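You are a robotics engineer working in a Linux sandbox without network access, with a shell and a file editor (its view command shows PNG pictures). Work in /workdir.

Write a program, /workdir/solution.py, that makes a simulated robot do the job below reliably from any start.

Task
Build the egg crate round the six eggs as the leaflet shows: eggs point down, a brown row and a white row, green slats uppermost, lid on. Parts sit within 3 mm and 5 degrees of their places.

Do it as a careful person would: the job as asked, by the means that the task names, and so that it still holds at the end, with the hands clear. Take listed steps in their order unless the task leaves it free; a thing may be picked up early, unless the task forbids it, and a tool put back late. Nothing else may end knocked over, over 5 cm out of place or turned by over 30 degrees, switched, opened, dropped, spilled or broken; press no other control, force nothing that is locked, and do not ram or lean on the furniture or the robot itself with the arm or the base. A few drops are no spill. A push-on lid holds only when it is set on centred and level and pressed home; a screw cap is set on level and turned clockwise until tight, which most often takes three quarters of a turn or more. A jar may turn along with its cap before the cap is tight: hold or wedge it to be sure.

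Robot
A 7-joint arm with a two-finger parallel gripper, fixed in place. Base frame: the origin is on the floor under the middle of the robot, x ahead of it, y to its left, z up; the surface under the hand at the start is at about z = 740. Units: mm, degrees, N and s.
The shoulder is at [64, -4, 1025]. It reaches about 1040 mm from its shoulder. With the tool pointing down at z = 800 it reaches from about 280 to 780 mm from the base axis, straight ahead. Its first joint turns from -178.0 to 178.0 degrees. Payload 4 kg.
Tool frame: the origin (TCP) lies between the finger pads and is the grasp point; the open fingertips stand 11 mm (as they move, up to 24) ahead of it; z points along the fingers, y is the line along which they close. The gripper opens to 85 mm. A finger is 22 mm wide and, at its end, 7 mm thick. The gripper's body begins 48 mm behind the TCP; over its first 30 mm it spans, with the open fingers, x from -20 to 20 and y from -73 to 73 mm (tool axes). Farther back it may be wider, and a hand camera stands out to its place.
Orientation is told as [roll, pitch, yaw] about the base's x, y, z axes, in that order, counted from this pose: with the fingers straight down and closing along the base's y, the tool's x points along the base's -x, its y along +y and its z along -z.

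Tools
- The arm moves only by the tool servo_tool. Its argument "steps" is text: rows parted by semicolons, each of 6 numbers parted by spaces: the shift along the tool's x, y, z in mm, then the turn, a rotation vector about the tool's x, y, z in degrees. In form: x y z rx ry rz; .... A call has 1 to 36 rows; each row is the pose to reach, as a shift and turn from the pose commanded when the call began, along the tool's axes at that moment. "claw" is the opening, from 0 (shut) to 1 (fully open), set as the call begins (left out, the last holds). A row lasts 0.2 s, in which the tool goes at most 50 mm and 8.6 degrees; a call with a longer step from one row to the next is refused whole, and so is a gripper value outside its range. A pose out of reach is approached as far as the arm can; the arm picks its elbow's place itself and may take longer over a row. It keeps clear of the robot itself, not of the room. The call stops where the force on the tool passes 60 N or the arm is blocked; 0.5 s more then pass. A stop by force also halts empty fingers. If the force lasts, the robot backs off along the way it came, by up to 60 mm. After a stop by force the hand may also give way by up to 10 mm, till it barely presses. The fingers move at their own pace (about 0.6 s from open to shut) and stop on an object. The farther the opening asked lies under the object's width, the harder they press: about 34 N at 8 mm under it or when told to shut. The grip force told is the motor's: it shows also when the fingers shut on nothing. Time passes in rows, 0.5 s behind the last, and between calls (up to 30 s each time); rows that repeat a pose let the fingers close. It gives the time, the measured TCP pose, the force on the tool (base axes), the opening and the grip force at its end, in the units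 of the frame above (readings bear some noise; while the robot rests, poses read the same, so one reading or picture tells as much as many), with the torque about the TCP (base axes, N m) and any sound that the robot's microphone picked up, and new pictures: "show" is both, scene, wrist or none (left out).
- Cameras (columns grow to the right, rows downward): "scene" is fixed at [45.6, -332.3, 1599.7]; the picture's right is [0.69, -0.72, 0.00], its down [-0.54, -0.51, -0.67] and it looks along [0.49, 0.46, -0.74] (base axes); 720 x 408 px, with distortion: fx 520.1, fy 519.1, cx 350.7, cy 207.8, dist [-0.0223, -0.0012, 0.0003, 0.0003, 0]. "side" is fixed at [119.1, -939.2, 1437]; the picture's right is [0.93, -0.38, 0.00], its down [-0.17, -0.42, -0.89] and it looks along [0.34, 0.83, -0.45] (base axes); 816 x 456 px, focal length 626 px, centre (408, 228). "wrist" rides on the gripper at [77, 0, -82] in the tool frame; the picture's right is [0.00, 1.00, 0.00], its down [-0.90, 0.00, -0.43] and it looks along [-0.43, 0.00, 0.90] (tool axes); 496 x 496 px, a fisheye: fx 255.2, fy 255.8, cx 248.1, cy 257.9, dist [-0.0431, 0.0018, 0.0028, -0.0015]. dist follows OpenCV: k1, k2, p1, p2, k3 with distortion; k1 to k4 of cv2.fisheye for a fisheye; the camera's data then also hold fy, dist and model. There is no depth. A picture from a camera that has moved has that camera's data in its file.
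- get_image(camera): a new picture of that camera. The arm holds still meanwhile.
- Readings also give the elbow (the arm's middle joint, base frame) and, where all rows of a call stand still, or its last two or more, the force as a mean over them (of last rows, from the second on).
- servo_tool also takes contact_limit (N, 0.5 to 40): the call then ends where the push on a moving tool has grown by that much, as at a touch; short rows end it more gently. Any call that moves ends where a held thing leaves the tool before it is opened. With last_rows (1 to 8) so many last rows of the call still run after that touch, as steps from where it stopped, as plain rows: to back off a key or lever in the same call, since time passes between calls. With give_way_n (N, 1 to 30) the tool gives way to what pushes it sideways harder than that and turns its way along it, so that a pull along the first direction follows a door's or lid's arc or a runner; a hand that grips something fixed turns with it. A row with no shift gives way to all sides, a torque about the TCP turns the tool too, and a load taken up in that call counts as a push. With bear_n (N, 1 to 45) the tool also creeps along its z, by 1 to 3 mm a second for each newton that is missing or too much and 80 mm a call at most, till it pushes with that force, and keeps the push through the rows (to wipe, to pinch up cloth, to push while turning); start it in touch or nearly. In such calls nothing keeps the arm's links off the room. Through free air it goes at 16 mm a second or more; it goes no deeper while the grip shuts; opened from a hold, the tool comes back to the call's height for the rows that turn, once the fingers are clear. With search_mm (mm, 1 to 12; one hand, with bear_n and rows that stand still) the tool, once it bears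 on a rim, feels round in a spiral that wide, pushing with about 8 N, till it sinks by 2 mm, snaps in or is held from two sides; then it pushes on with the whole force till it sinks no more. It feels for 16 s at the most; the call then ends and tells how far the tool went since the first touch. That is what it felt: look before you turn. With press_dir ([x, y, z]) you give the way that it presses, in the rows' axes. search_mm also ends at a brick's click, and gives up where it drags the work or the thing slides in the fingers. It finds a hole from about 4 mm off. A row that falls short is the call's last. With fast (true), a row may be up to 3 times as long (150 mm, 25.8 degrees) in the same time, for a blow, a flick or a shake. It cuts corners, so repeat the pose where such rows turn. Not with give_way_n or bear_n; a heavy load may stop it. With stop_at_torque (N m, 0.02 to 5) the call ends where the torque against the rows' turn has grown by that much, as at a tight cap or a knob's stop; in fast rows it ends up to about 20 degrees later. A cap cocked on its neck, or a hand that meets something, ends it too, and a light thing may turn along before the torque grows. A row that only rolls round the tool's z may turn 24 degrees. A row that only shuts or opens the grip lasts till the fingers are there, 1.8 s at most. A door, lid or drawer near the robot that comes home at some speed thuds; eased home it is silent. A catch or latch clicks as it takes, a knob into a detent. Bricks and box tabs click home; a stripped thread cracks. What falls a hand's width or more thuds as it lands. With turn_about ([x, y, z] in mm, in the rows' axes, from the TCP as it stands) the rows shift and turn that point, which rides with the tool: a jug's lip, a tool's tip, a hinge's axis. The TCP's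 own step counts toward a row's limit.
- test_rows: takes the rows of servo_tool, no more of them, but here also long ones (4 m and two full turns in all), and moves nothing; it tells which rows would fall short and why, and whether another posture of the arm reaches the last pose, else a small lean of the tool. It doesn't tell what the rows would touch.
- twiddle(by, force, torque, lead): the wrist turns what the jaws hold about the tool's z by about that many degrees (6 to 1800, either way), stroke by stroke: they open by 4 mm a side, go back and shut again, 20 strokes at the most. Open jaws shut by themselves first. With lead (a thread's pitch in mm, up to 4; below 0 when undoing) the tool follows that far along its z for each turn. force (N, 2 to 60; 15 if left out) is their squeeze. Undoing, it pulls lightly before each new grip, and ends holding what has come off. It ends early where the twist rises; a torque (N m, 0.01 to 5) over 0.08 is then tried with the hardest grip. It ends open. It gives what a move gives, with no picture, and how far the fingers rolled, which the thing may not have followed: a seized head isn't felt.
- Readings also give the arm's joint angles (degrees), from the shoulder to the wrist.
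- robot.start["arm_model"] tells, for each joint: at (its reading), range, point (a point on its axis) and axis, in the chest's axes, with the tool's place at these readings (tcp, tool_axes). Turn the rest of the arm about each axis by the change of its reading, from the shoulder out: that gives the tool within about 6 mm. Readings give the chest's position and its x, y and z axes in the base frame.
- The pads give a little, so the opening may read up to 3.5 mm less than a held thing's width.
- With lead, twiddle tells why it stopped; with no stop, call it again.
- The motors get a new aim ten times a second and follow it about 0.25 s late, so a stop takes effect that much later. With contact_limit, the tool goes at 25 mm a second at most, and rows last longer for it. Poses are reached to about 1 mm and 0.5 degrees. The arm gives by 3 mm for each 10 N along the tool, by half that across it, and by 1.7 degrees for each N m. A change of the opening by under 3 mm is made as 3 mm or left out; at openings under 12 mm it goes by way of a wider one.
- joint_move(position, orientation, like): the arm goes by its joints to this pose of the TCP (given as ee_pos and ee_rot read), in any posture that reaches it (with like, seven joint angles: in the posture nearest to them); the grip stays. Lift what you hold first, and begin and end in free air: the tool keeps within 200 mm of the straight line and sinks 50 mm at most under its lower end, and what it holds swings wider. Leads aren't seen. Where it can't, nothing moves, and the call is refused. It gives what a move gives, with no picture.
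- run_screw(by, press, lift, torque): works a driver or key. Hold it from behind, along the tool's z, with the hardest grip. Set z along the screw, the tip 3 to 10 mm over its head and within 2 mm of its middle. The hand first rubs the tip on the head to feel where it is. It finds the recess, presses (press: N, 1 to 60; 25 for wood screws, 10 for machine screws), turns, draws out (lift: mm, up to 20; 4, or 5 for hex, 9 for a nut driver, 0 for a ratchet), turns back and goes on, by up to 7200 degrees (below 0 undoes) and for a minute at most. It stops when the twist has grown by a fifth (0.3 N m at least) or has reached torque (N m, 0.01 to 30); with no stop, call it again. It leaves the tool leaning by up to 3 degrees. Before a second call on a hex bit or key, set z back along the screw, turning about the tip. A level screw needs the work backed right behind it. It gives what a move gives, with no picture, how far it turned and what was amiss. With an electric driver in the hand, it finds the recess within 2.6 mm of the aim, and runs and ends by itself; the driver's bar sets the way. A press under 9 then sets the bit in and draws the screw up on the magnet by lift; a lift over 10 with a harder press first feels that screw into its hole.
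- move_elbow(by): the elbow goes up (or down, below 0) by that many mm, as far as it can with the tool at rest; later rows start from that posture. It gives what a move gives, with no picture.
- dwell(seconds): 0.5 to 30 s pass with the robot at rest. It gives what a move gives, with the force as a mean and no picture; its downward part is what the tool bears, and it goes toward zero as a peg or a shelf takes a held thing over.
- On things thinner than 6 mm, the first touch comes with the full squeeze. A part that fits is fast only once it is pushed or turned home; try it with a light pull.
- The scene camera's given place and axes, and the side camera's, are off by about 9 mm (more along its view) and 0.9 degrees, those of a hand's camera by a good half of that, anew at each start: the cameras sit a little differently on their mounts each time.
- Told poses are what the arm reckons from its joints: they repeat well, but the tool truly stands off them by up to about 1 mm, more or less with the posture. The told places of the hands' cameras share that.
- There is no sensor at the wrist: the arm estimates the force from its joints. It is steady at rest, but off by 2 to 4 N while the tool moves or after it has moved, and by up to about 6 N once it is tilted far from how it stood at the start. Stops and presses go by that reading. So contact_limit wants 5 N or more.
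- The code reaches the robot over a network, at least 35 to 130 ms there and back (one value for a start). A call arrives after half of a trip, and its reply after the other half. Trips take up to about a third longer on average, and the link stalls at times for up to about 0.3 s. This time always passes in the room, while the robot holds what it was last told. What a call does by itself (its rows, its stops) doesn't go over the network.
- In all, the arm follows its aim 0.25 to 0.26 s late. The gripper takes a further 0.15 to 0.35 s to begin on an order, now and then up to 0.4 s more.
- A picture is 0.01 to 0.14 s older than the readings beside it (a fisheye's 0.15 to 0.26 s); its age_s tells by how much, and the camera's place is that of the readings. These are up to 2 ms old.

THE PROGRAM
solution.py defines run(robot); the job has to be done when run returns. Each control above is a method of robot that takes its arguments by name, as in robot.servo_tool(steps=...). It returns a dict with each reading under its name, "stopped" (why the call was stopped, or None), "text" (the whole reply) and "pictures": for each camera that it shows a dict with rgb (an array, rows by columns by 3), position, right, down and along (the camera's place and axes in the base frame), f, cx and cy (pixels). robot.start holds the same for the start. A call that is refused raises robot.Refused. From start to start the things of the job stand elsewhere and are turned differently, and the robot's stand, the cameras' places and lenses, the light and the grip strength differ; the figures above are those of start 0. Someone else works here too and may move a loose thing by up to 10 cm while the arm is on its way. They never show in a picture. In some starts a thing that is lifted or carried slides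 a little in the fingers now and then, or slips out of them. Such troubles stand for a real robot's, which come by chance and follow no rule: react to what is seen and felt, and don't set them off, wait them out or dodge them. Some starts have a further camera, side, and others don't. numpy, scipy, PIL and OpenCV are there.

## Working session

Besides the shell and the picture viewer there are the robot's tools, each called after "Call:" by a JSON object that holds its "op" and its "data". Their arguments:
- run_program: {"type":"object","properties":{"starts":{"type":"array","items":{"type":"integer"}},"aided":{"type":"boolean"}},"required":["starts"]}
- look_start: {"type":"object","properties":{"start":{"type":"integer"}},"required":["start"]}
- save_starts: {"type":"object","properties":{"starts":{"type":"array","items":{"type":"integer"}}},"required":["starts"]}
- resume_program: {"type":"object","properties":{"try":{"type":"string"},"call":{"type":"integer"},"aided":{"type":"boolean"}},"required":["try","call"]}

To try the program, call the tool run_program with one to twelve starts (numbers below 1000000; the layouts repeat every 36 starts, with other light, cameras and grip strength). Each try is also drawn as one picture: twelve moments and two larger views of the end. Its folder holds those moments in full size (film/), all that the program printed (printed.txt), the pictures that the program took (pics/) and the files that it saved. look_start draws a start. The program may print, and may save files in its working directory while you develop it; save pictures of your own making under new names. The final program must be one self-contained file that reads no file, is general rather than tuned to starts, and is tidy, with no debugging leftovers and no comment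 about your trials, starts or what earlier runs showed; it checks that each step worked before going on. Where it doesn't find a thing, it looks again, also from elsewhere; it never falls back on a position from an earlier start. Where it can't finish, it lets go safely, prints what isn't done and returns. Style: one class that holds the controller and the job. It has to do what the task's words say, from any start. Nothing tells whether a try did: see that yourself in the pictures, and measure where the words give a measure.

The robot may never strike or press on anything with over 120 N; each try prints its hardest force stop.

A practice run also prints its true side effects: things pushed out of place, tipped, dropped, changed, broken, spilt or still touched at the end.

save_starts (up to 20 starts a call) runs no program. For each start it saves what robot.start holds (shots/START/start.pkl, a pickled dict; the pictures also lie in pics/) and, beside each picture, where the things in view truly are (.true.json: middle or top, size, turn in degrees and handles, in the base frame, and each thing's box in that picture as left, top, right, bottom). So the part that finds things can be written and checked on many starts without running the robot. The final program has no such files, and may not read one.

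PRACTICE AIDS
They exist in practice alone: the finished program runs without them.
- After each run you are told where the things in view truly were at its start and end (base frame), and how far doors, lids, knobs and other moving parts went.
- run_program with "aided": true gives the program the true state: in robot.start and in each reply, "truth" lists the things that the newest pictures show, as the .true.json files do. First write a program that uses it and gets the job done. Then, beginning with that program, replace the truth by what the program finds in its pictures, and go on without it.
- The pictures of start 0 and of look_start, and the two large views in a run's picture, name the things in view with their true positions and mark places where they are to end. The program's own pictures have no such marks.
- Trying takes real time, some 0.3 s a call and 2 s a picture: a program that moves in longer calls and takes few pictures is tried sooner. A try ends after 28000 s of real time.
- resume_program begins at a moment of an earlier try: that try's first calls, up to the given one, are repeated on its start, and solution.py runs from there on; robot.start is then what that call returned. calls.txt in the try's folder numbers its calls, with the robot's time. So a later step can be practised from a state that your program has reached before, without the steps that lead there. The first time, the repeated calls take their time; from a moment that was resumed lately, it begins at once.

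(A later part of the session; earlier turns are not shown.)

```bash
cd /workdir && cat build.sh && wc -l src/*.py && cat src/a_core.py
```

```text
cd /workdir; cat src/a_core.py src/b_models.py src/c_job.py src/c_lost.py src/d_end.py src/z_dev.py $1 > solution.py; python3 -m pyflakes solution.py 2>/dev/null; python3 -c "import ast;ast.parse(open('solution.py').read())"
  358 src/a_core.py
  147 src/b_models.py
  703 src/c_job.py
   69 src/c_lost.py
   76 src/d_end.py
   47 src/z_dev.py
 1400 total
"""Builds the egg crate: dividers, eggs, plain slats, green slats, lid.

Everything is found with the hand camera, by fitting the edges of box models
to its pictures. Lengths are in mm, angles in degrees, poses are 4 x 4 matrices.
"""
from functools import lru_cache
from itertools import product
from types import SimpleNamespace as Record

import cv2
import numpy as np
from scipy.optimize import least_squares
from scipy.spatial.transform import Rotation

# ---------------------------------------------------------------- poses


def shift(x=0.0, y=0.0, z=0.0):
    pose = np.eye(4)
    pose[:3, 3] = x, y, z
    return pose


def turn(x=0.0, y=0.0, z=0.0):
    """The pose of a rotation vector."""
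    pose = np.eye(4)
    pose[:3, :3] = cv2.Rodrigues(np.radians([float(x), float(y), float(z)]))[0]
    return pose


def step_pose(six):
    return shift(*six[:3]) @ turn(*six[3:])


def step_between(a, b):
    """The shift and rotation vector, in a's axes, that lead from a to b."""
    d = inv(a) @ b
    return np.r_[d[:3, 3], Rotation.from_matrix(d[:3, :3]).as_rotvec(degrees=True)]


def inv(pose):
    out = np.eye(4)
    out[:3, :3] = pose[:3, :3].T
    out[:3, 3] = -pose[:3, :3].T @ pose[:3, 3]
    return out


def carry(pose, points):
    return np.asarray(points, float) @ pose[:3, :3].T + pose[:3, 3]


def heading(pose):
    return np.degrees(np.arctan2(pose[1, 0], pose[0, 0]))


def wrap(angle, period=360.0):
    return (angle + period / 2) % period - period / 2


def norm(vectors):
    return np.linalg.norm(vectors, axis=-1)


# ---------------------------------------------------------------- models

# How the top of a box looks against what lies beside it; BLANK has no edges.
BLANK, ANY, LIGHT, DARK, GREEN, SHELL = range(6)


def mirrored(rows, axes=(0, 1)):
    """Boxes (x0, x1, y0, y1, z0, z1, tone) together with their mirror images."""
    rows = [list(row) for row in rows]
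    for axis in axes:
        i = 2 * axis
        rows += [r[:i] + [-r[i + 1], -r[i]] + r[i + 2:] for r in rows if r[i] != -r[i + 1]]
    return rows


def make_model(rows, rings=(), spacing=4.0):
    """Points on the outer edges of a set of boxes and on rings (x, y, z, radius, tone).

    Each point has its tangent, the level direction away from the face that it
    bounds (out) and that face's tone. A ring bounds a hole, or with a negative
    radius a disc.
    """
    rows = np.array(rows, float).reshape(-1, 7)
    low, high = rows[:, 0:6:2], rows[:, 1:6:2]
    axes = np.eye(3)
    found = []
    for lo, hi, tone in zip(low, high, rows[:, 6]):
        for a, s, t in product(range(3), (-1, 1), (-1, 1)):
            b, c = ((1, 2), (0, 2), (0, 1))[a]
            length = hi[a] - lo[a]
            if tone == BLANK or length < 3:
                continue
            n = max(2, round(length / spacing))
            p = np.tile(lo, (n, 1))
            p[:, a] += length * (np.arange(n) + 0.5) / n
            p[:, b], p[:, c] = (lo, hi)[s > 0][b], (lo, hi)[t > 0][c]
            for i, j in ((1, 1), (1, -1), (-1, 1)):
                probe = (p + 0.2 * (i * s * axes[b] + j * t * axes[c]))[:, None]
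                p = p[~((probe > low - 0.01) & (probe < high + 0.01)).all(2).any(1)]
            top = c == 2 and t > 0
            found += [np.r_[q, axes[a], s * axes[b], t * axes[c], tone if top else ANY, top] for q in p]
    for x, y, z, radius, tone in rings:
        n = max(10, round(2 * np.pi * abs(radius) / spacing))
        for angle in 2 * np.pi * np.arange(n) / n:
            r = np.array([np.cos(angle), np.sin(angle), 0])
            found.append(np.r_[[x, y, z] + radius * r, -r[1], r[0], 0, -r, axes[2], tone, True])
    found = np.array(found).reshape(-1, 14)
    return Record(low=low, high=high, points=found[:, 0:3], tangent=found[:, 3:6], out=found[:, 6:9],
                  up=found[:, 9:12], tone=found[:, 12].astype(int), top=found[:, 13] > 0)


def some_edges(model, keep):
    return Record(**{k: v if k in ('low', 'high') else v[keep] for k, v in vars(model).items()})


def unsigned(model):
    """The model for a background that may be lighter or darker."""
    return Record(**{**vars(model), 'tone': np.where(model.tone == SHELL, SHELL, ANY)})


def joined(members):
    """One model made of several (model, pose), which are turned by right angles only."""
    moved = []
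    for model, pose in members:
        corners = carry(pose, model.low), carry(pose, model.high)
        axes = {name: getattr(model, name) @ pose[:3, :3].T for name in ('tangent', 'out', 'up')}
        moved.append({**vars(model), **axes, 'points': carry(pose, model.points),
                      'low': np.minimum(*corners), 'high': np.maximum(*corners)})
    return Record(**{name: np.concatenate([m[name] for m in moved]) for name in moved[0]})


def tipped(model, pose):
    """The edges of a model at this pose that bound it as seen from above, all with the tone of its top."""
    out, up = model.out @ pose[:3, :3].T, model.up @ pose[:3, :3].T
    out, up = (np.where(out[:, 2:] > up[:, 2:], a, b) for a, b in ((up, out), (out, up)))
    points = carry(pose, model.points)
    points[:, 2] = 3 * np.round(points[:, 2] / 3)
    return Record(points=points, out=out, top=(up[:, 2] > 0.3) & (out[:, 2] < 0.3),
                  tone=np.full(len(out), model.tone.max()))


def bulk(model):
    """The box round a model."""
    return Record(low=model.low.min(0, keepdims=True), high=model.high.max(0, keepdims=True))


def inside(points, model):
    return ((points[:, None] > model.low) & (points[:, None] < model.high)).all(2).any(1)


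def hidden(points, eye, solids):
    """Which points are hidden from the eye by the solids, given as (model, pose)."""
    out = np.zeros(len(points), bool)
    for model, pose in solids:
        back = inv(pose)
        start = carry(back, points)[:, None]
        ray = carry(back, eye) - start + 1e-9
        a, b = (model.low - start) / ray, (model.high - start) / ray
        enter, leave = np.minimum(a, b).max(2), np.maximum(a, b).min(2)
        out |= ((enter < leave) & (leave > 0) & (enter < 1)).any(1)
    return out


# ---------------------------------------------------------------- pictures


def project(view, points):
    """Pixels of points given in the fisheye camera's axes."""
    r = np.hypot(points[..., 0], points[..., 1]) + 1e-9
    t = np.arctan2(r, points[..., 2])
    k, s = view.dist, t * t
    bent = t * (1 + s * (k[0] + s * (k[1] + s * (k[2] + s * k[3]))))
    return points[..., :2] * (bent / r)[..., None] * view.focal + view.centre


def sample(image, pixels):
    return cv2.remap(image, pixels.astype(np.float32), None, cv2.INTER_LINEAR)


def in_picture(view, pixels, margin=6):
    """Which pixels lie in the lens's circle and are not masked."""
    height, width = view.mask.shape
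    column, row = (np.clip(pixels[..., i] + 0.5, 0, n - 1).astype(int) for i, n in enumerate((width, height)))
    return (norm(pixels - [width / 2, height / 2]) < min(height, width) / 2 - margin) & (view.mask[row, column] > 0)


def contrast(change, mean, tone):
    """The strength of an edge, from the colour change toward a face of this tone and the mean colour."""
    level = mean.mean(-1) + 15
    light = change.mean(-1) / level
    share = change / (mean + 15)
    green = share[..., 1] - share[..., 0]
    either = np.sqrt(light ** 2 + green ** 2)
    if tone == GREEN:
        return np.maximum(1.5 * green, 0.3 * either * (light > 0))
    if tone == SHELL:
        return np.sqrt((0.5 * light) ** 2 + (3 * green) ** 2 + (share[..., 2] - share[..., 1]) ** 2)
    return either if tone == ANY else either * ((light > 0) == (tone == LIGHT))


def edge_tracks(view, model, in_camera, solids, reach):
    """For the model's visible edge points, the edge strength along a short track across the edge."""
    points = carry(in_camera, model.points)
    pixels = project(view, points)
    along = project(view, carry(in_camera, model.points + 0.1 * model.tangent)) - pixels
    scale = norm(along)
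    along /= scale[:, None] + 1e-9
    across = along[:, ::-1] * [1, -1]
    outward = project(view, carry(in_camera, model.points + 0.1 * model.out)) - pixels
    across *= np.where((across * outward).sum(1) > 0, -1, 1)[:, None]
    lifted = carry(in_camera, model.points + 0.15 * (model.out + model.up))
    keep = in_picture(view, pixels, reach + 3) & (scale > 0.03 * view.focal[0] / norm(points))
    keep[keep] = ~hidden(lifted[keep], np.zeros(3), [(model, in_camera)] + solids)
    index = np.flatnonzero(keep)
    offsets = np.arange(-reach - 1, reach + 1.1, 0.5)
    strength = np.zeros((len(index), len(offsets) - 2))
    if len(index):
        track = pixels[index, None] + offsets[:, None] * across[index, None]
        colour = sum(sample(view.image, track + s * along[index, None]) for s in (-1, 0, 1)) / 3
        change, mean = colour[:, 2:] - colour[:, :-2], (colour[:, 2:] + colour[:, :-2]) / 2
        mean = (mean + mean.mean(1, keepdims=True)) / 2
        for tone in set(model.tone[index]):
            rows = model.tone[index] == tone
            strength[rows] = contrast(change[rows], mean[rows], tone)
    return Record(view=view, index=index, points=model.points[index], pixels=pixels[index],
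                  across=across[index], offsets=offsets[1:-1], strength=strength)


def best_edges(tracks, spread):
    """For each track the offset of the likeliest edge, and how much it is to be trusted."""
    s = tracks.strength
    mid, left, right = s[:, 1:-1], s[:, :-2], s[:, 2:]
    offsets = tracks.offsets[1:-1]
    peak = (mid >= left) & (mid > right)
    merit = peak * np.tanh(mid / 0.25) * np.exp(-0.5 * (offsets / spread) ** 2)
    rows, best = np.arange(len(s)), merit.argmax(1)
    a, b, c = left[rows, best], mid[rows, best], right[rows, best]
    offset = offsets[best] + 0.25 * (a - c) / np.minimum(a - 2 * b + c, -1e-9) * peak[rows, best]
    return offset, np.clip((b - 0.025) / 0.08, 0, 1) * peak[rows, best]


def fit(scene, looseness, spreads=(3, 2, 1.5, 1, 1)):
    """Fits numbers so that model edges lie on picture edges.

    scene(numbers) lists (view, model, pose in the camera, solids in the camera);
    looseness says how far each number may be expected to lie from zero. Returns
    the numbers, the share of the visible edge points that found an edge, and
    their count.
    """
    looseness = np.array(looseness, float)
    numbers = np.zeros(len(looseness))
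    for spread in spreads:
        tracks = [edge_tracks(*entry, reach=int(2 * spread + 1)) for entry in scene(numbers)]
        edges = [best_edges(t, spread) for t in tracks]
        target, trust = (np.concatenate(column) for column in zip(*edges))

        def offsets(x):
            return np.concatenate([((project(t.view, carry(entry[2], t.points)) - t.pixels) * t.across).sum(1)
                                   for t, entry in zip(tracks, scene(x))])

        slope = np.array([offsets(numbers + 0.01 * e) / 0.01 for e in np.eye(len(numbers))]).T
        change = np.zeros(len(numbers))
        for scale in (1.0, 0.6, 0.4, 0.4):
            weight = trust / (1 + ((target - slope @ change) / (scale * spread)) ** 2) ** 2
            normal = (slope.T * weight) @ slope + np.diag(looseness ** -2)
            change = np.linalg.solve(normal, (slope.T * weight) @ target - numbers / looseness ** 2)
        numbers = numbers + change
    hits = trust * (np.abs(target - slope @ change) < 0.8)
    return Record(numbers=numbers, share=hits.sum() / max(len(hits), 1), count=len(hits))


def search(shots, models, guess, span, swing, cell):
    """Slides and turns models over the table; returns the best score and pose of each.

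    shots lists (view, camera pose, solids that hide the table in it). The
    pictures are laid flat at each height at which a model has top edges.
    """
    half = int(span / cell) + 1
    radius = max(norm(model.points[:, :2]).max() for model in models)
    margin = int(radius / cell) + 2
    line = np.arange(-half - margin, half + margin + 1) * cell
    grid = np.stack(np.meshgrid(guess[0, 3] + line, guess[1, 3] + line, [0.0], indexing='ij'), -1)[:, :, 0]
    layers, maps = {}, {}

    def layer(height):
        if height not in layers:
            layers[height] = []
            points = grid + [0, 0, guess[2, 3] + height]
            for view, camera, solids in shots:
                local = carry(inv(camera), points)
                pixels = project(view, local)
                flat = cv2.GaussianBlur(sample(view.image, pixels), (0, 0), 0.6)
                coarse = points[::4, ::4]
                free = ~hidden(coarse.reshape(-1, 3), camera[:3, 3], solids).reshape(coarse.shape[:2])
                free = np.kron(free, np.ones((4, 4), bool))[:len(line), :len(line)]
                weight = (in_picture(view, pixels) & free) * (norm(local) / 300) ** -4
                layers[height].append((flat, np.gradient(flat, axis=(0, 1)), weight.astype(np.float32)))
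        return layers[height]

    def evidence(height, sector, tone):
        if (height, sector, tone) not in maps:
            angle = sector * np.pi / 8
            total, weights = 0, 1e-6
            for flat, (dx, dy), weight in layer(height):
                change = -np.float32(np.cos(angle)) * dx - np.float32(np.sin(angle)) * dy
                sideways = np.float32(np.sin(angle)) * dx - np.float32(np.cos(angle)) * dy
                strength = contrast(change, flat, tone) - 0.7 * contrast(sideways, flat, ANY)
                total = total + weight * np.tanh(np.maximum(strength, 0) / 0.12)
                weights = weights + weight
            mean = (total / weights).astype(np.float32)
            maps[height, sector, tone] = mean - cv2.blur(mean, (15, 15))
        return maps[height, sector, tone]

    def best_shift(model, yaw):
        spin = turn(z=heading(guess) + yaw)
        cells = np.rint(carry(spin, model.points)[:, :2] / cell).astype(int) + margin
        out = carry(spin, model.out)
        sectors = np.rint(np.arctan2(out[:, 1], out[:, 0]) * 8 / np.pi).astype(int) % 16
        score = np.zeros((size, size), np.float32)
        for (i, j), height, sector, tone in zip(cells, model.points[:, 2], sectors, model.tone):
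            score += evidence(height, sector, tone)[i:i + size, j:j + size]
        i, j = np.unravel_index(score.argmax(), score.shape)
        place = guess[:3, 3] + [(i - half) * cell, (j - half) * cell, 0]
        return Record(score=score[i, j] / len(cells), pose=shift(*place) @ spin)

    size = 2 * half + 1
    step = np.degrees(1.5 * cell / radius)
    yaws = step * np.arange(-(swing // step), swing // step + 1)
    most = 300 if len(models) == 1 else 60
    models = [some_edges(model, np.flatnonzero(model.top)[::max(1, model.top.sum() // most)]) for model in models]
    return [max((best_shift(model, yaw) for yaw in yaws), key=lambda found: found.score) for model in models]


def tint(colours):
    logs = np.log(colours + 10)
    return logs - logs.mean(-1, keepdims=True)


def egg_likeness(shots, points, colour):
    """For points in space, how much the pictures show a blob of an egg's size and this colour there."""
    around = np.radians(np.arange(0, 360, 20))
    ring = np.stack([np.cos(around), np.sin(around)], -1)
    total, weights = 0, 1e-6
    for view, camera, solids in shots:
        local = carry(inv(camera), points)
        pixels, scale = project(view, local), view.focal[0] / norm(local)
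        image = cv2.GaussianBlur(view.image, (0, 0), 1)
        inner, outer = (sample(image, pixels[:, None] + r * scale[:, None, None] * ring) for r in (15, 31))
        alike = np.exp(-(norm(tint(inner) - tint(colour)) / 0.2) ** 2)
        apart = np.tanh(contrast(inner - outer, (inner + outer) / 2, SHELL) / 0.25)
        weight = in_picture(view, pixels, 20) * ~hidden(points, camera[:3, 3], solids) * scale ** 2
        total, weights = total + weight * ((alike * apart).mean(1) - (alike * apart).std(1) / 2), weights + weight
    return total / (weights + 0.1)
```

```bash
cd /workdir && cat src/b_models.py
```

```text
# ---------------------------------------------------------------- the kit
# Each thing's origin lies in the middle of its underside, x along its length.

TABLE = 740.0
GROOVE, FLOOR, LID_SEAT, POST_TOP, PEG_TOP = 6.0, 18.0, 79.5, 79.7, 93.0
CELLS = [(x, y) for y in (-28, 28) for x in (-56, 0, 56)]
PEGS = [(x, y) for x in (-90.5, 90.5) for y in (-62.5, 62.5)]
NESTS = [(x, y) for x in (-76, 0, 76) for y in (-38, 38)]
RACK_FLOOR, RACK_PITCH = 8.0, 44.0
EGG_FOOT, EGG_RADIUS, EGG_WAIST, EGG_HEIGHT = 8.0, 21.5, 33.0, 56.5
EGG_PIVOT = 19.5  # an egg in a hole tilts about the point this far above its tip
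SLAT_HEIGHT, LID_THICKNESS, HANDLE_TOP = 30.0, 8.0, 32.0
ACROSS = turn(z=-90)

FRAME = make_model(mirrored([
    (-98, 98, -70, 70, 0, GROOVE, ANY),
    (-98, 98, 56, 70, GROOVE, FLOOR, LIGHT), (84, 98, -56, 56, GROOVE, FLOOR, LIGHT),
    (-25.7, 25.7, 2.3, 56, GROOVE, FLOOR, LIGHT), (30.3, 84, 2.3, 56, GROOVE, FLOOR, LIGHT),
    (83, 98, 55, 70, FLOOR, POST_TOP, ANY), (78, 83, 63.5, 70, FLOOR, POST_TOP, ANY),
    (91.5, 98, 50, 55, FLOOR, POST_TOP, ANY), (78, 84.5, 50, 55, FLOOR, POST_TOP, ANY),
    (78, 83, 55, 56.5, FLOOR, POST_TOP, ANY), (87.5, 93.5, 59.5, 65.5, POST_TOP, PEG_TOP, BLANK),
]), [(x, y, FLOOR, 15, LIGHT) for x, y in CELLS])

LID = make_model([(-102, 102, -74, 74, 0, LID_THICKNESS, ANY), (-45, 45, -8, 8, LID_THICKNESS, 27, GREEN),
                  (-42, 42, -5, 5, 27, HANDLE_TOP, BLANK)], [(x, y, LID_THICKNESS, 3.2, LIGHT) for x, y in PEGS])

TRAY = make_model([(-104, 104, -64, 64, 0, FLOOR, ANY)], [(x, y, FLOOR, 15, LIGHT) for x, y in NESTS])

EGG = make_model([(-22, 22, -12, 12, 14, 48, BLANK), (-12, 12, -22, 22, 14, 48, BLANK),
                  (-18, 18, -18, 18, 10, 50, BLANK), (-11, 11, -11, 11, 0, 57, BLANK)],
                 [(0, 0, EGG_WAIST, -EGG_RADIUS, SHELL)])

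LONG_DIVIDER = make_model(mirrored([(-83, 83, -2, 2, 0, 14, LIGHT), (-25.5, 25.5, -2, 2, 14, 28, LIGHT),
                                    (30.5, 83, -2, 2, 14, 28, LIGHT)]), spacing=2)

CROSS_DIVIDER = make_model(mirrored([(-55, 55, -2, 2, 14, 28, LIGHT), (2.5, 55, -2, 2, 0, 14, LIGHT)]), spacing=2)


def slat_model(length, tone):
    ear = length / 2 - 15
    return make_model(mirrored([(-ear, ear, -3, 3, 4, 26, tone), (ear, length / 2, -3, 3, 0, SLAT_HEIGHT, tone)]),
                      spacing=2)


def rack_model(length, slots):
    """A rack; its origin lies under the first slot, and the others follow along y."""
    half, end = length / 2, RACK_PITCH * (slots - 1) + 14
    pegs = [(half - 18, half, y - 9.5, y + 9.5, RACK_FLOOR, 20, BLANK) for y in RACK_PITCH * np.arange(slots)]
    return make_model(mirrored([(-half, half, -14, end, 0, RACK_FLOOR, DARK), (half, half + 2, -14, end, 0, 21, BLANK),
                                (half + 2, half + 8.3, -14, end, 0, 20.4, DARK)] + pegs, (0,)))


def rack_slot(number):
    return shift(0, RACK_PITCH * number, RACK_FLOOR)


@lru_cache(None)
def egg_shell():
    """Points all over an egg that stands on its point, and their normals."""
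    up, around = (np.ravel(a) for a in np.meshgrid(np.radians(range(-90, 91, 3)), np.radians(range(0, 360, 4))))
    sphere = np.stack([np.cos(up) * np.cos(around), np.cos(up) * np.sin(around), np.sin(up)], -1)
    axes = np.where(up[:, None] > 0, [EGG_RADIUS, EGG_RADIUS, EGG_HEIGHT - EGG_WAIST], [EGG_RADIUS, EGG_RADIUS, EGG_WAIST])
    return sphere * axes + [0, 0, EGG_WAIST], sphere / axes / norm(sphere / axes)[:, None]


def egg_outline(eye):
    """The outline of an egg, seen from an eye given in the egg's axes."""
    points, normals = egg_shell()
    sight = [0, 0, EGG_WAIST] - eye
    sideways = np.linalg.svd([sight])[2][1:]
    around = np.radians(np.arange(0, 360, 6))
    flat = (points - eye) @ sideways.T / ((points - eye) @ sight)[:, None]
    outermost = (flat @ [np.cos(around), np.sin(around)]).argmax(0)
    points, normals = points[outermost], normals[outermost]
    tangent = np.cross(normals, eye - points)
    low = np.array([(-19, -7, 28), (-7, -19, 28), (-14, -14, 26), (-11, -11, 15), (-6, -6, 5)], float)
    high = np.array([(19, 7, 38), (7, 19, 38), (14, 14, 39), (11, 11, 47), (6, 6, 53)], float)
    return Record(low=low, high=high, points=points, tangent=tangent / norm(tangent)[:, None], out=normals,
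                  up=0 * normals, tone=np.full(len(points), SHELL), top=np.ones(len(points), bool))


# ---------------------------------------------------------------- the robot

DOWN = np.diag([-1.0, 1.0, -1.0, 1.0])
SHOULDER = np.array([60.0, 0.0, 1025.0])
UPPER_ARM, FOREARM, WRIST_TO_TCP = 420.8, 314.3, 309.0
FULL_OPENING = 85.0
FOLDED, REACH = 280.0, 724.0  # the least and the most from the shoulder to the wrist
TRAVEL_HEIGHT = 150.0


def tip_length(opening):
    """How far the fingertips stand ahead of the TCP."""
    return np.sqrt(57.15 ** 2 - (opening / 2 - 5.2) ** 2) - 33.15


@lru_cache(None)
def hand_model(opening):
    """The fingers, the gripper's body and the camera, in the tool's axes."""
    w, tip = opening / 2, tip_length(opening)
    return make_model(mirrored([
        (-11.5, 11.5, w, w + 8, tip - 40, tip + 0.5, ANY), (-14.5, 14.5, w, w + 15, tip - 50, tip - 9, ANY),
        (-20, 20, 0, w + 30, -50, tip - 42, ANY), (-20, 20, 0, 64 + w / 4, -80, -36, ANY),
        (-40, 40, -45, 45, -160, -80, ANY), (40, 100, -25, 25, -160, -100, ANY)], (1,)), spacing=8)


def stretch(tool):
    """The distance from the shoulder to the wrist, with the tool at this pose."""
    return norm(carry(tool, [0, 0, -WRIST_TO_TCP]) - SHOULDER)


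def within_reach(tool):
    """The pose, moved toward the robot or away from it as far as is needed to reach it."""
    return shift(*turn(z=bearing(tool))[:3, 0] * (np.clip(stretch(tool), FOLDED, REACH) - stretch(tool))) @ tool


def tool_yaw(tool):
    return np.degrees(np.arctan2(-tool[0, 1], tool[1, 1]))


def bearing(tool):
    x, y, _ = carry(tool, [0, 0, -WRIST_TO_TCP]) - SHOULDER
    return np.degrees(np.arctan2(y, x))


def wrist_roll(tool):
    """About where the last joint stands; it cannot pass from one end of this range to the other."""
    return wrap(tool_yaw(tool) - bearing(tool) + 180)


def comfortable(tool):
    """Whether the arm takes this pose with its elbow up and its wrist joints well inside their ranges."""
    length = stretch(tool)
    if not FOLDED + 20 < length < REACH or abs(wrist_roll(tool)) > 140:
        return False
    slope = np.arccos((carry(tool, [0, 0, -WRIST_TO_TCP]) - SHOULDER)[2] / length)
    slope += np.arccos((length ** 2 + FOREARM ** 2 - UPPER_ARM ** 2) / (2 * length * FOREARM))
    wrist = inv(turn(z=bearing(tool)) @ turn(y=np.degrees(slope))) @ tool @ turn(z=180)
    twist, bend, roll = Rotation.from_matrix(wrist[:3, :3]).as_euler('ZYZ', degrees=True)
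    return abs(twist) < 100 and 10 < bend < 108 and abs(roll) < 160 and abs(roll - wrist_roll(tool)) < 120


def grip_pose(along, height, lean, opening):
    """The tool in a thing's axes, with its fingertips at this place; it leans toward the thing's +x."""
    return shift(along, 0, height) @ DOWN @ turn(y=lean) @ shift(z=-tip_length(opening))
```

```bash
cd /workdir && sed -n 1,360p src/c_job.py
```

```text
# ---------------------------------------------------------------- the job

# How far each of x, y, z, roll, pitch and yaw may be expected to be off in a fit.
STANDING, IN_SLOT, SET_IN = (4, 4, 0.5, 0.1, 0.1, 2), (0.5, 0.7, 0.1, 0.1, 0.1, 0.4), (1, 1, 3, 0.3, 1.5, 0.5)
IN_HAND, SLID = (1, 0.5, 0.3, 0.2, 0.2, 0.3), (3, 0.5, 3, 0.3, 2, 0.5)
UNCALIBRATED, FALLEN, FALLEN_EGG = (8, 8, 15, 1.5, 1.5, 3), (6, 6, 6, 12, 6, 4), (6, 6, 6, 20, 20, 0.01)
# How far off, in pixels, edges are looked for in each round of a fit.
WIDE, NARROW = (6, 4, 3, 2, 1.5, 1, 1), (3, 2, 1.5, 1, 1)


class EggCrate:
    """The controller and the job. A step that has not worked raises RuntimeError."""

    def __init__(self, robot):
        self.robot = robot
        self.reply = robot.start
        self.aim = self.tool()
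        self.told_mount = inv(self.aim) @ self.told_camera(robot.start['pictures']['wrist'])
        self.mount = self.told_mount
        self.table = TABLE
        self.views = []
        self.things = []
        self.held, self.held_width = None, 0
        self.frame = self.add('frame', FRAME, signed=True, yaw=-90, swing=90)
        self.lid = self.add('lid', LID, yaw=-135, swing=90, width=16, place=shift(z=LID_SEAT))
        self.tray = self.add('egg tray', TRAY, signed=True, yaw=0, swing=90)
        self.eggs = [self.add('egg', EGG, self.tray, shift(x, y, EGG_FOOT), width=2 * EGG_RADIUS, pivot=EGG_PIVOT)
                     for x, y in NESTS]
        self.long_rack, long_slats = self.add_rack('long', 165, [shift(y=60), shift(y=-60)])
        self.short_rack, short_slats = self.add_rack('short', 109, [shift(x) @ ACROSS for x in (-88, 88)])
        self.slats = long_slats[:2] + short_slats[:2] + long_slats[2:] + short_slats[2:]
        self.dividers = [self.add('long divider', LONG_DIVIDER, self.long_rack, rack_slot(4), width=4, top=28, pivot=14,
                                  rim=FLOOR, place=shift(z=GROOVE), along=0, steepest=25, gap=0)]
        self.dividers += [self.add('cross divider', CROSS_DIVIDER, self.short_rack, rack_slot(slot), width=4, top=28,
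                                   pivot=14, rim=GROOVE + 14, place=shift(x, 0, GROOVE) @ ACROSS, along=22, steepest=15,
                                   gap=0) for slot, x in ((4, -28), (5, 28))]

    # ------------------------------------------------------------ what is where

    def add(self, name, model, parent=None, pose=None, signed=False, pivot=0, **facts):
        """A thing; its pose counts from the hand if it is held, else from its parent or from the world."""
        self.things.append(Record(name=name, model=model, parent=parent, pose=pose, home=(parent, pose), signed=signed,
                                  pivot=pivot, fallen=False, done=False, **facts))
        return self.things[-1]

    def add_rack(self, size, length, sides):
        """A rack and its four slats. Plain ones are let go with a gap under them, so that the fingers miss the eggs."""
        long = size == 'long'
        rack = self.add(f'{size} rack', rack_model(length, 5 if long else 6), signed=True, yaw=-90, swing=60)
        layers = ('plain', LIGHT, FLOOR, 23 if long else 9), ('green', GREEN, FLOOR + SLAT_HEIGHT, 0)
        return rack, [self.add(f'{size} {colour} slat', slat_model(length, tone), rack, rack_slot(slot), width=6, top=26,
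                               pivot=SLAT_HEIGHT / 2, rim=POST_TOP, place=shift(z=height) @ side, along=0,
                               steepest=40 if long else 15, gap=gap)
                      for slot, ((colour, tone, height, gap), side) in enumerate(product(layers, sides))]

    def where(self, thing, tool=None):
        """A thing's pose in the world, or None if it has not been found."""
        if thing is self.held:
            return (self.tool() if tool is None else tool) @ thing.pose
        if thing.parent is None or thing.parent.pose is None:
            return None if thing.parent else thing.pose
        return thing.parent.pose @ thing.pose

    def put(self, thing, pose, tool=None):
        """Notes where a thing is in the world."""
        thing.pose = thing.pose @ inv(self.where(thing, tool)) @ pose

    def members(self, thing):
        """The thing and, for a rack or the tray, all that still stands in it."""
        return [thing] + [t for t in self.things if t.parent is thing and thing is not self.frame]

    def shape(self, thing, eye=None):
        """The model of a thing and its members; given an eye, with the eggs' outlines as seen from there."""
        members = [(t.model, np.eye(4) if t is thing else t.pose) for t in self.members(thing)]
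        return joined([(egg_outline(carry(inv(pose), eye)) if model is EGG and eye is not None else model, pose)
                       for model, pose in members])

    def others(self, thing, tool=None):
        """All else that has been found, as (model, pose)."""
        own = [id(t) for t in self.members(thing)]
        others = [(t.model, self.where(t, tool)) for t in self.things if id(t) not in own]
        return [solid for solid in others if solid[1] is not None]

    def level(self, pose, height=0.0):
        """The pose, set level at this height over the table."""
        return shift(pose[0, 3], pose[1, 3], self.table + height) @ turn(z=heading(pose))

    # ------------------------------------------------------------ moving

    def tool(self):
        """The measured pose of the tool."""
        pose = shift(*self.reply['ee_pos'])
        pose[:3, :3] = Rotation.from_euler('xyz', self.reply['ee_rot'], degrees=True).as_matrix()
        return pose @ DOWN

    def send(self, poses, **options):
        """Runs through the poses, one row each. Returns whether it stopped at a touch."""
        while poses:
            rows = []
            for pose in poses[:36]:
                rows.append(np.round(step_between(self.aim, pose), 1))
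                if norm(rows[-1][3:]) > 150:
                    break
            poses = poses[len(rows):]
            steps = '; '.join(' '.join(f'{value:.1f}' for value in row) for row in rows)
            try:
                self.reply = self.robot.servo_tool(steps=steps, **options)
            except self.robot.Refused as refusal:
                raise RuntimeError(f'a move was refused: {refusal}') from refusal
            self.aim = self.tool() if self.reply['stopped'] else self.aim @ step_pose(rows[-1])
            dbg_call(self)
            if self.held and self.reply['grip_width'] < self.held_width - 2.5:
                self.held.pose, self.held.fallen, self.held = self.where(self.held), True, None
                raise RuntimeError('it has slipped out of the fingers')
            if self.reply['stopped']:
                if 'as much as was asked' in self.reply['stopped']:
                    return True
                raise RuntimeError(f'the arm {self.reply["stopped"]}')
        return False

    def move(self, *goals, pace=45.0, **options):
        """Goes through the goals in free air, along straight lines, easing in and out."""
        if stretch(goals[-1]) > REACH + 4:
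            raise RuntimeError('the place is out of reach')
        poses = [self.aim]
        for goal in goals:
            start = poses[-1]
            swing = wrist_roll(goal) + bearing(goal) - wrist_roll(start) - bearing(start)
            facing = shift(*-start[:3, 3]) @ start
            tilt = step_between(turn(z=swing) @ facing, goal)[3:]
            way = goal[:3, 3] - start[:3, 3]
            count = int(np.ceil(np.pi / 2 * max(norm(way) / pace, np.hypot(swing, norm(tilt)) / 7.5, 0.1)))
            poses += [shift(*start[:3, 3] + s * way) @ turn(z=s * swing) @ facing @ turn(*s * tilt)
                      for s in (1 - np.cos(np.pi * np.arange(1, count + 1) / count)) / 2]
        self.send(poses[1:] + poses[-1:], **options)
        if norm(step_between(self.aim, self.tool())) > 2.5:
            dbg('LATE', step_between(self.aim, self.tool()), self.reply['text'][:600].replace('\n', ' | '))
            self.send([self.aim] * 8)
        miss = step_between(self.aim, self.tool())
        dbg('move', self.aim[:3, 3], round(tool_yaw(self.aim)), 'err', miss, 'st %.0f' % stretch(self.aim), 't', self.reply['time_s'])
        if norm(miss) > 4:
            self.creep(self.tool(), row=20)
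            raise RuntimeError('the arm fell short')
        self.aim = self.aim @ step_pose(0.15 * miss)

    def travel(self, goal, **options):
        """Goes up, across above everything, and down to the goal."""
        if norm(step_between(self.aim, goal)) < 20:
            return self.move(goal, **options)
        lifted = [within_reach(shift(z=self.table + TRAVEL_HEIGHT - pose[2, 3]) @ pose)
                  for pose in (self.aim, goal) if pose[2, 3] < self.table + TRAVEL_HEIGHT - 3]
        self.move(*lifted, goal, **options)

    def unwind(self):
        """Takes the arm into its working posture, with the elbow up and the hand high over the table."""
        if self.aim[2, 3] < self.table + 230:
            self.withdraw(self.table + 240 - self.aim[2, 3])
        for x in (520, 450, 380):
            try:
                self.reply = self.robot.joint_move(position=[x, 80, self.table + 290], orientation=[0, 10, 180],
                                                   like=[10, 20, 0, 85, 0, 65, -10])
            except self.robot.Refused as refusal:
                dbg('TROUBLE unwind', refusal)
                continue
            self.aim = self.tool()
            dbg('unwound', self.reply['joint angles'])
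            return

    def withdraw(self, height=45):
        self.move(within_reach(shift(z=height) @ self.tool()), pace=15)

    def creep(self, goal, row=2.5, **options):
        """Goes straight to the goal in short rows. Returns whether it stopped at a touch."""
        step = step_between(self.aim, goal)
        count = int(np.ceil(max(norm(step[:3]) / row, norm(step[3:]) / 3, 1)))
        return self.send([self.aim @ step_pose(step * i / count) for i in range(1, count + 1)] + [goal], **options)

    def grip(self, opening):
        """Sets the fingers; returns their width."""
        self.send([self.aim], claw=opening / FULL_OPENING)
        return self.reply['grip_width']

    def seize(self, thing, pick, width, opening=0):
        """Comes down to the pick pose and shuts the fingers on a thing of this width."""
        self.creep(pick, contact_limit=10)
        found = self.grip(opening)
        dbg('gripped', thing.name, found, self.reply['grasp_force'], step_between(pick, self.tool()))
        if not width - 3.5 < found < width + 1.5 or self.reply['grasp_force'] < 2:
            self.grip(width + 12)
            thing.fallen = True
            raise RuntimeError('the fingers missed it')
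        thing.pose, thing.parent, self.held = inv(self.tool()) @ self.where(thing), None, thing
        self.held_width = found

    def release(self, opening):
        self.held.pose, self.held = self.where(self.held), None
        self.grip(opening)

    # ------------------------------------------------------------ seeing

    @staticmethod
    def told_camera(picture):
        pose = shift(*picture['position'])
        axes = np.array([picture['right'], picture['down'], picture['along']], float).T
        pose[:3, :3] = Rotation.from_matrix(axes).as_matrix()
        return pose

    def look(self):
        """A picture from the hand camera, with the tool's pose."""
        reply = self.robot.get_image(camera='wrist')
        picture = reply['pictures']['wrist']
        tool = self.told_camera(picture) @ inv(self.told_mount)
        tool[:3, 3] = self.reply['ee_pos']
        view = Record(image=cv2.GaussianBlur(picture['rgb'].astype(np.float32), (0, 0), 0.6), tool=tool,
                      mask=np.ones(picture['rgb'].shape[:2], np.uint8),
                      hand=hand_model(round(self.reply['grip_width'])), dist=np.array(picture['dist']),
                      focal=np.array([picture['f'], picture['fy']]), centre=np.array([picture['cx'], picture['cy']]))
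        dbg_view(self, view, reply)
        return view

    def viewpoint(self, target, distance, yaw, lean):
        """The tool pose from which the camera looks at a point from this far."""
        tool = turn(z=yaw) @ DOWN @ turn(y=lean)
        return shift(*(target - carry(tool @ self.mount, [0, 0, distance]))) @ tool

    def look_at(self, point, distance, nearer=0.0, aside=0.0):
        """Takes a picture of a point from above, leaning toward the robot as far as reach demands."""
        yaw = bearing(shift(*point))
        target = point + carry(turn(z=yaw), [-0.25 * distance - nearer, aside, 0])
        poses = [self.viewpoint(target, distance, yaw - 180, lean) for lean in range(20, 60, 5)]
        self.travel(within_reach(next((pose for pose in poses if stretch(pose) < REACH - 20), poses[-1])))
        return self.look()

    def watch(self, thing, distance):
        return self.look_at(carry(self.where(thing), self.shape(thing).points).mean(0), distance)

    def measure(self, thing, views, looseness, guess=None, spreads=NARROW):
        """Fits a thing to views; returns its pose and how well it fits. Nothing is noted."""
        start = self.where(thing, views[0].tool) if guess is None else guess
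        pivot = shift(*inv(thing.pose)[:3, 3]) if thing is self.held else shift(z=thing.pivot)
        shots = []
        for view in views:
            camera = inv(view.tool @ self.mount)
            model = self.shape(thing, inv(camera @ start)[:3, 3])
            solids = [(view.hand, view.tool)] + self.others(thing, view.tool)
            shots.append((view, model if thing.signed else unsigned(model), camera, [(m, camera @ p) for m, p in solids]))

        def moved(numbers):
            return start @ pivot @ step_pose(numbers) @ inv(pivot)

        result = fit(lambda x: [(view, model, camera @ moved(x), solids) for view, model, camera, solids in shots],
                     looseness, spreads)
        dbg_fit(self, thing, shots, moved(result.numbers), result)
        return Record(pose=moved(result.numbers), change=result.numbers, share=result.share, count=result.count)

    def sweep(self, thing, views, guess, span, swing, cell):
        """Searches round a guess for a thing, leaving out where the frame, the racks and the tray stand."""
        taken = [(bulk(self.shape(t)), t.pose) for t in self.things
                 if t.signed and t is not thing and t.pose is not None]
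        shots = [(v, v.tool @ self.mount, [(v.hand, v.tool)] + taken) for v in views]
        return search(shots, [self.shape(thing)], guess, span, swing, cell)[0].pose

    def refit(self, thing, view, looseness=STANDING, spreads=NARROW):
        """Finds a thing that stands by itself in a view. Returns how far off it was, or None."""
        found = self.measure(thing, [view], looseness, spreads=spreads)
        if found.share < 0.55:
            guess = self.sweep(thing, [view], self.level(thing.pose), 130, 35, 2.0)
            found = max(found, self.measure(thing, [view], looseness, guess, WIDE), key=lambda f: f.share * (f.count > 40))
        if found.share < 0.4 or found.count < 40:
            return None
        off = norm(carry(found.pose, thing.model.points) - carry(thing.pose, thing.model.points)).max()
        thing.pose = found.pose if thing.fallen else self.level(found.pose, found.pose[2, 3] - self.table)
        if off > 8: dbg('MOVED', thing.name, off, thing.pose[:3, 3], self.reply['time_s'])
        return off

    def overview(self, x):
        ys = sorted((560, 230, -100), key=lambda y: abs(y - self.aim[1, 3] - 300 * np.sign(self.aim[1, 3] - 230)))
        self.views = []
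        for y in ys:
            self.travel(within_reach(shift(x, y, self.table + 257) @ turn(z=-180) @ DOWN @ turn(y=20)))
            self.views.append(self.look())

    def find(self, thing, looseness=STANDING):
        """Searches the whole table for a thing and makes sure of it from close by."""
        for x in (None, 560, 400):
            if x:
                self.overview(x)
            thing.pose = self.sweep(thing, self.views, shift(620, 280, self.table) @ turn(z=thing.yaw), 560, thing.swing, 4.0)
            view = self.watch(thing, 270)
            guesses = [shift(z=z) @ thing.pose for z in {-looseness[2], 0, looseness[2]}]
            found = max((self.measure(thing, [view], looseness, guess, WIDE) for guess in guesses), key=lambda f: f.share)
            thing.pose = found.pose
            if self.refit(thing, view, looseness, WIDE) is not None:
                return
        thing.pose = None
        raise RuntimeError(f'the {thing.name} is not to be seen')

    def locate(self, thing):
        """Looks at a thing where it was, and searches for it if it is not there."""
        if thing.pose is None or self.refit(thing, self.watch(thing, 300)) is None:
            self.find(thing)

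    def hover(self, thing, pose, **options):
        """Goes to pose(), which depends on where a thing is, and follows the thing if it has been moved.

        Returns the picture from there.
        """
        for _ in range(5):
            self.travel(pose(), **options)
            view = self.look()
            off = self.refit(thing, view)
            if off is not None and off < 5:
                return view
            if off is None or off > 15:
                self.locate(thing)
        raise RuntimeError(f'the {thing.name} cannot be made out')

    def calibrate(self):
        """Finds where the camera really sits on the hand, from the frame as seen from several sides."""
        frame = self.frame
        corners = np.array([(x, y, z) for x, y in PEGS for z in (FLOOR, 50)])
        self.mount = self.mount @ shift(z=frame.pose[2, 3] - self.table)
        frame.pose = self.level(frame.pose)
        sights = []
        for yaw, lean in (-180, 25), (-180, 0), (-100, 30), (-90, 0), (-15, 0), (-15, -20):
            self.travel(within_reach(self.viewpoint(carry(frame.pose, [0, 0, FLOOR]), 230, yaw, lean)))
            view = self.look()
            found = self.measure(frame, [view], UNCALIBRATED, self.sweep(frame, [view], frame.pose, 130, 35, 2.0), WIDE)
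            if found.share > 0.55:
                frame.pose = self.level(found.pose)
                sights.append((view.tool, inv(view.tool @ self.mount) @ found.pose))

        def misses(x):
            stand = frame.pose @ shift(*x[6:9]) @ turn(z=x[9])
            return np.ravel([carry(tool @ self.mount @ step_pose(x[:6]) @ seen, corners) - carry(stand, corners)
                             for tool, seen in sights])

        result = least_squares(misses, np.zeros(10)) if len(sights) >= 5 else None
        if result: dbg('calib', result.x, 'rms', np.sqrt((result.fun.reshape(len(sights), -1) ** 2).mean(1)))
        if result is None or result.fun.std() > 0.45:
            raise RuntimeError('the pictures of the frame do not agree')
        self.mount = self.mount @ step_pose(result.x[:6])
        frame.pose = frame.pose @ shift(*result.x[6:9]) @ turn(z=result.x[9])
        self.table = frame.pose[2, 3]

    def survey(self):
        self.grip(0)
        self.unwind()
        self.overview(476)
        self.find(self.frame, UNCALIBRATED)
        self.calibrate()
        for thing in (self.tray, self.short_rack, self.long_rack, self.lid):
            self.find(thing)
        self.sort_eggs()

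    def sort_eggs(self):
        """Gives the three brownest eggs the near row and the others the far one."""
        for distance in (300, 350, 400, 270):
            view = self.watch(self.tray, distance)
            if self.refit(self.tray, view) is None:
```

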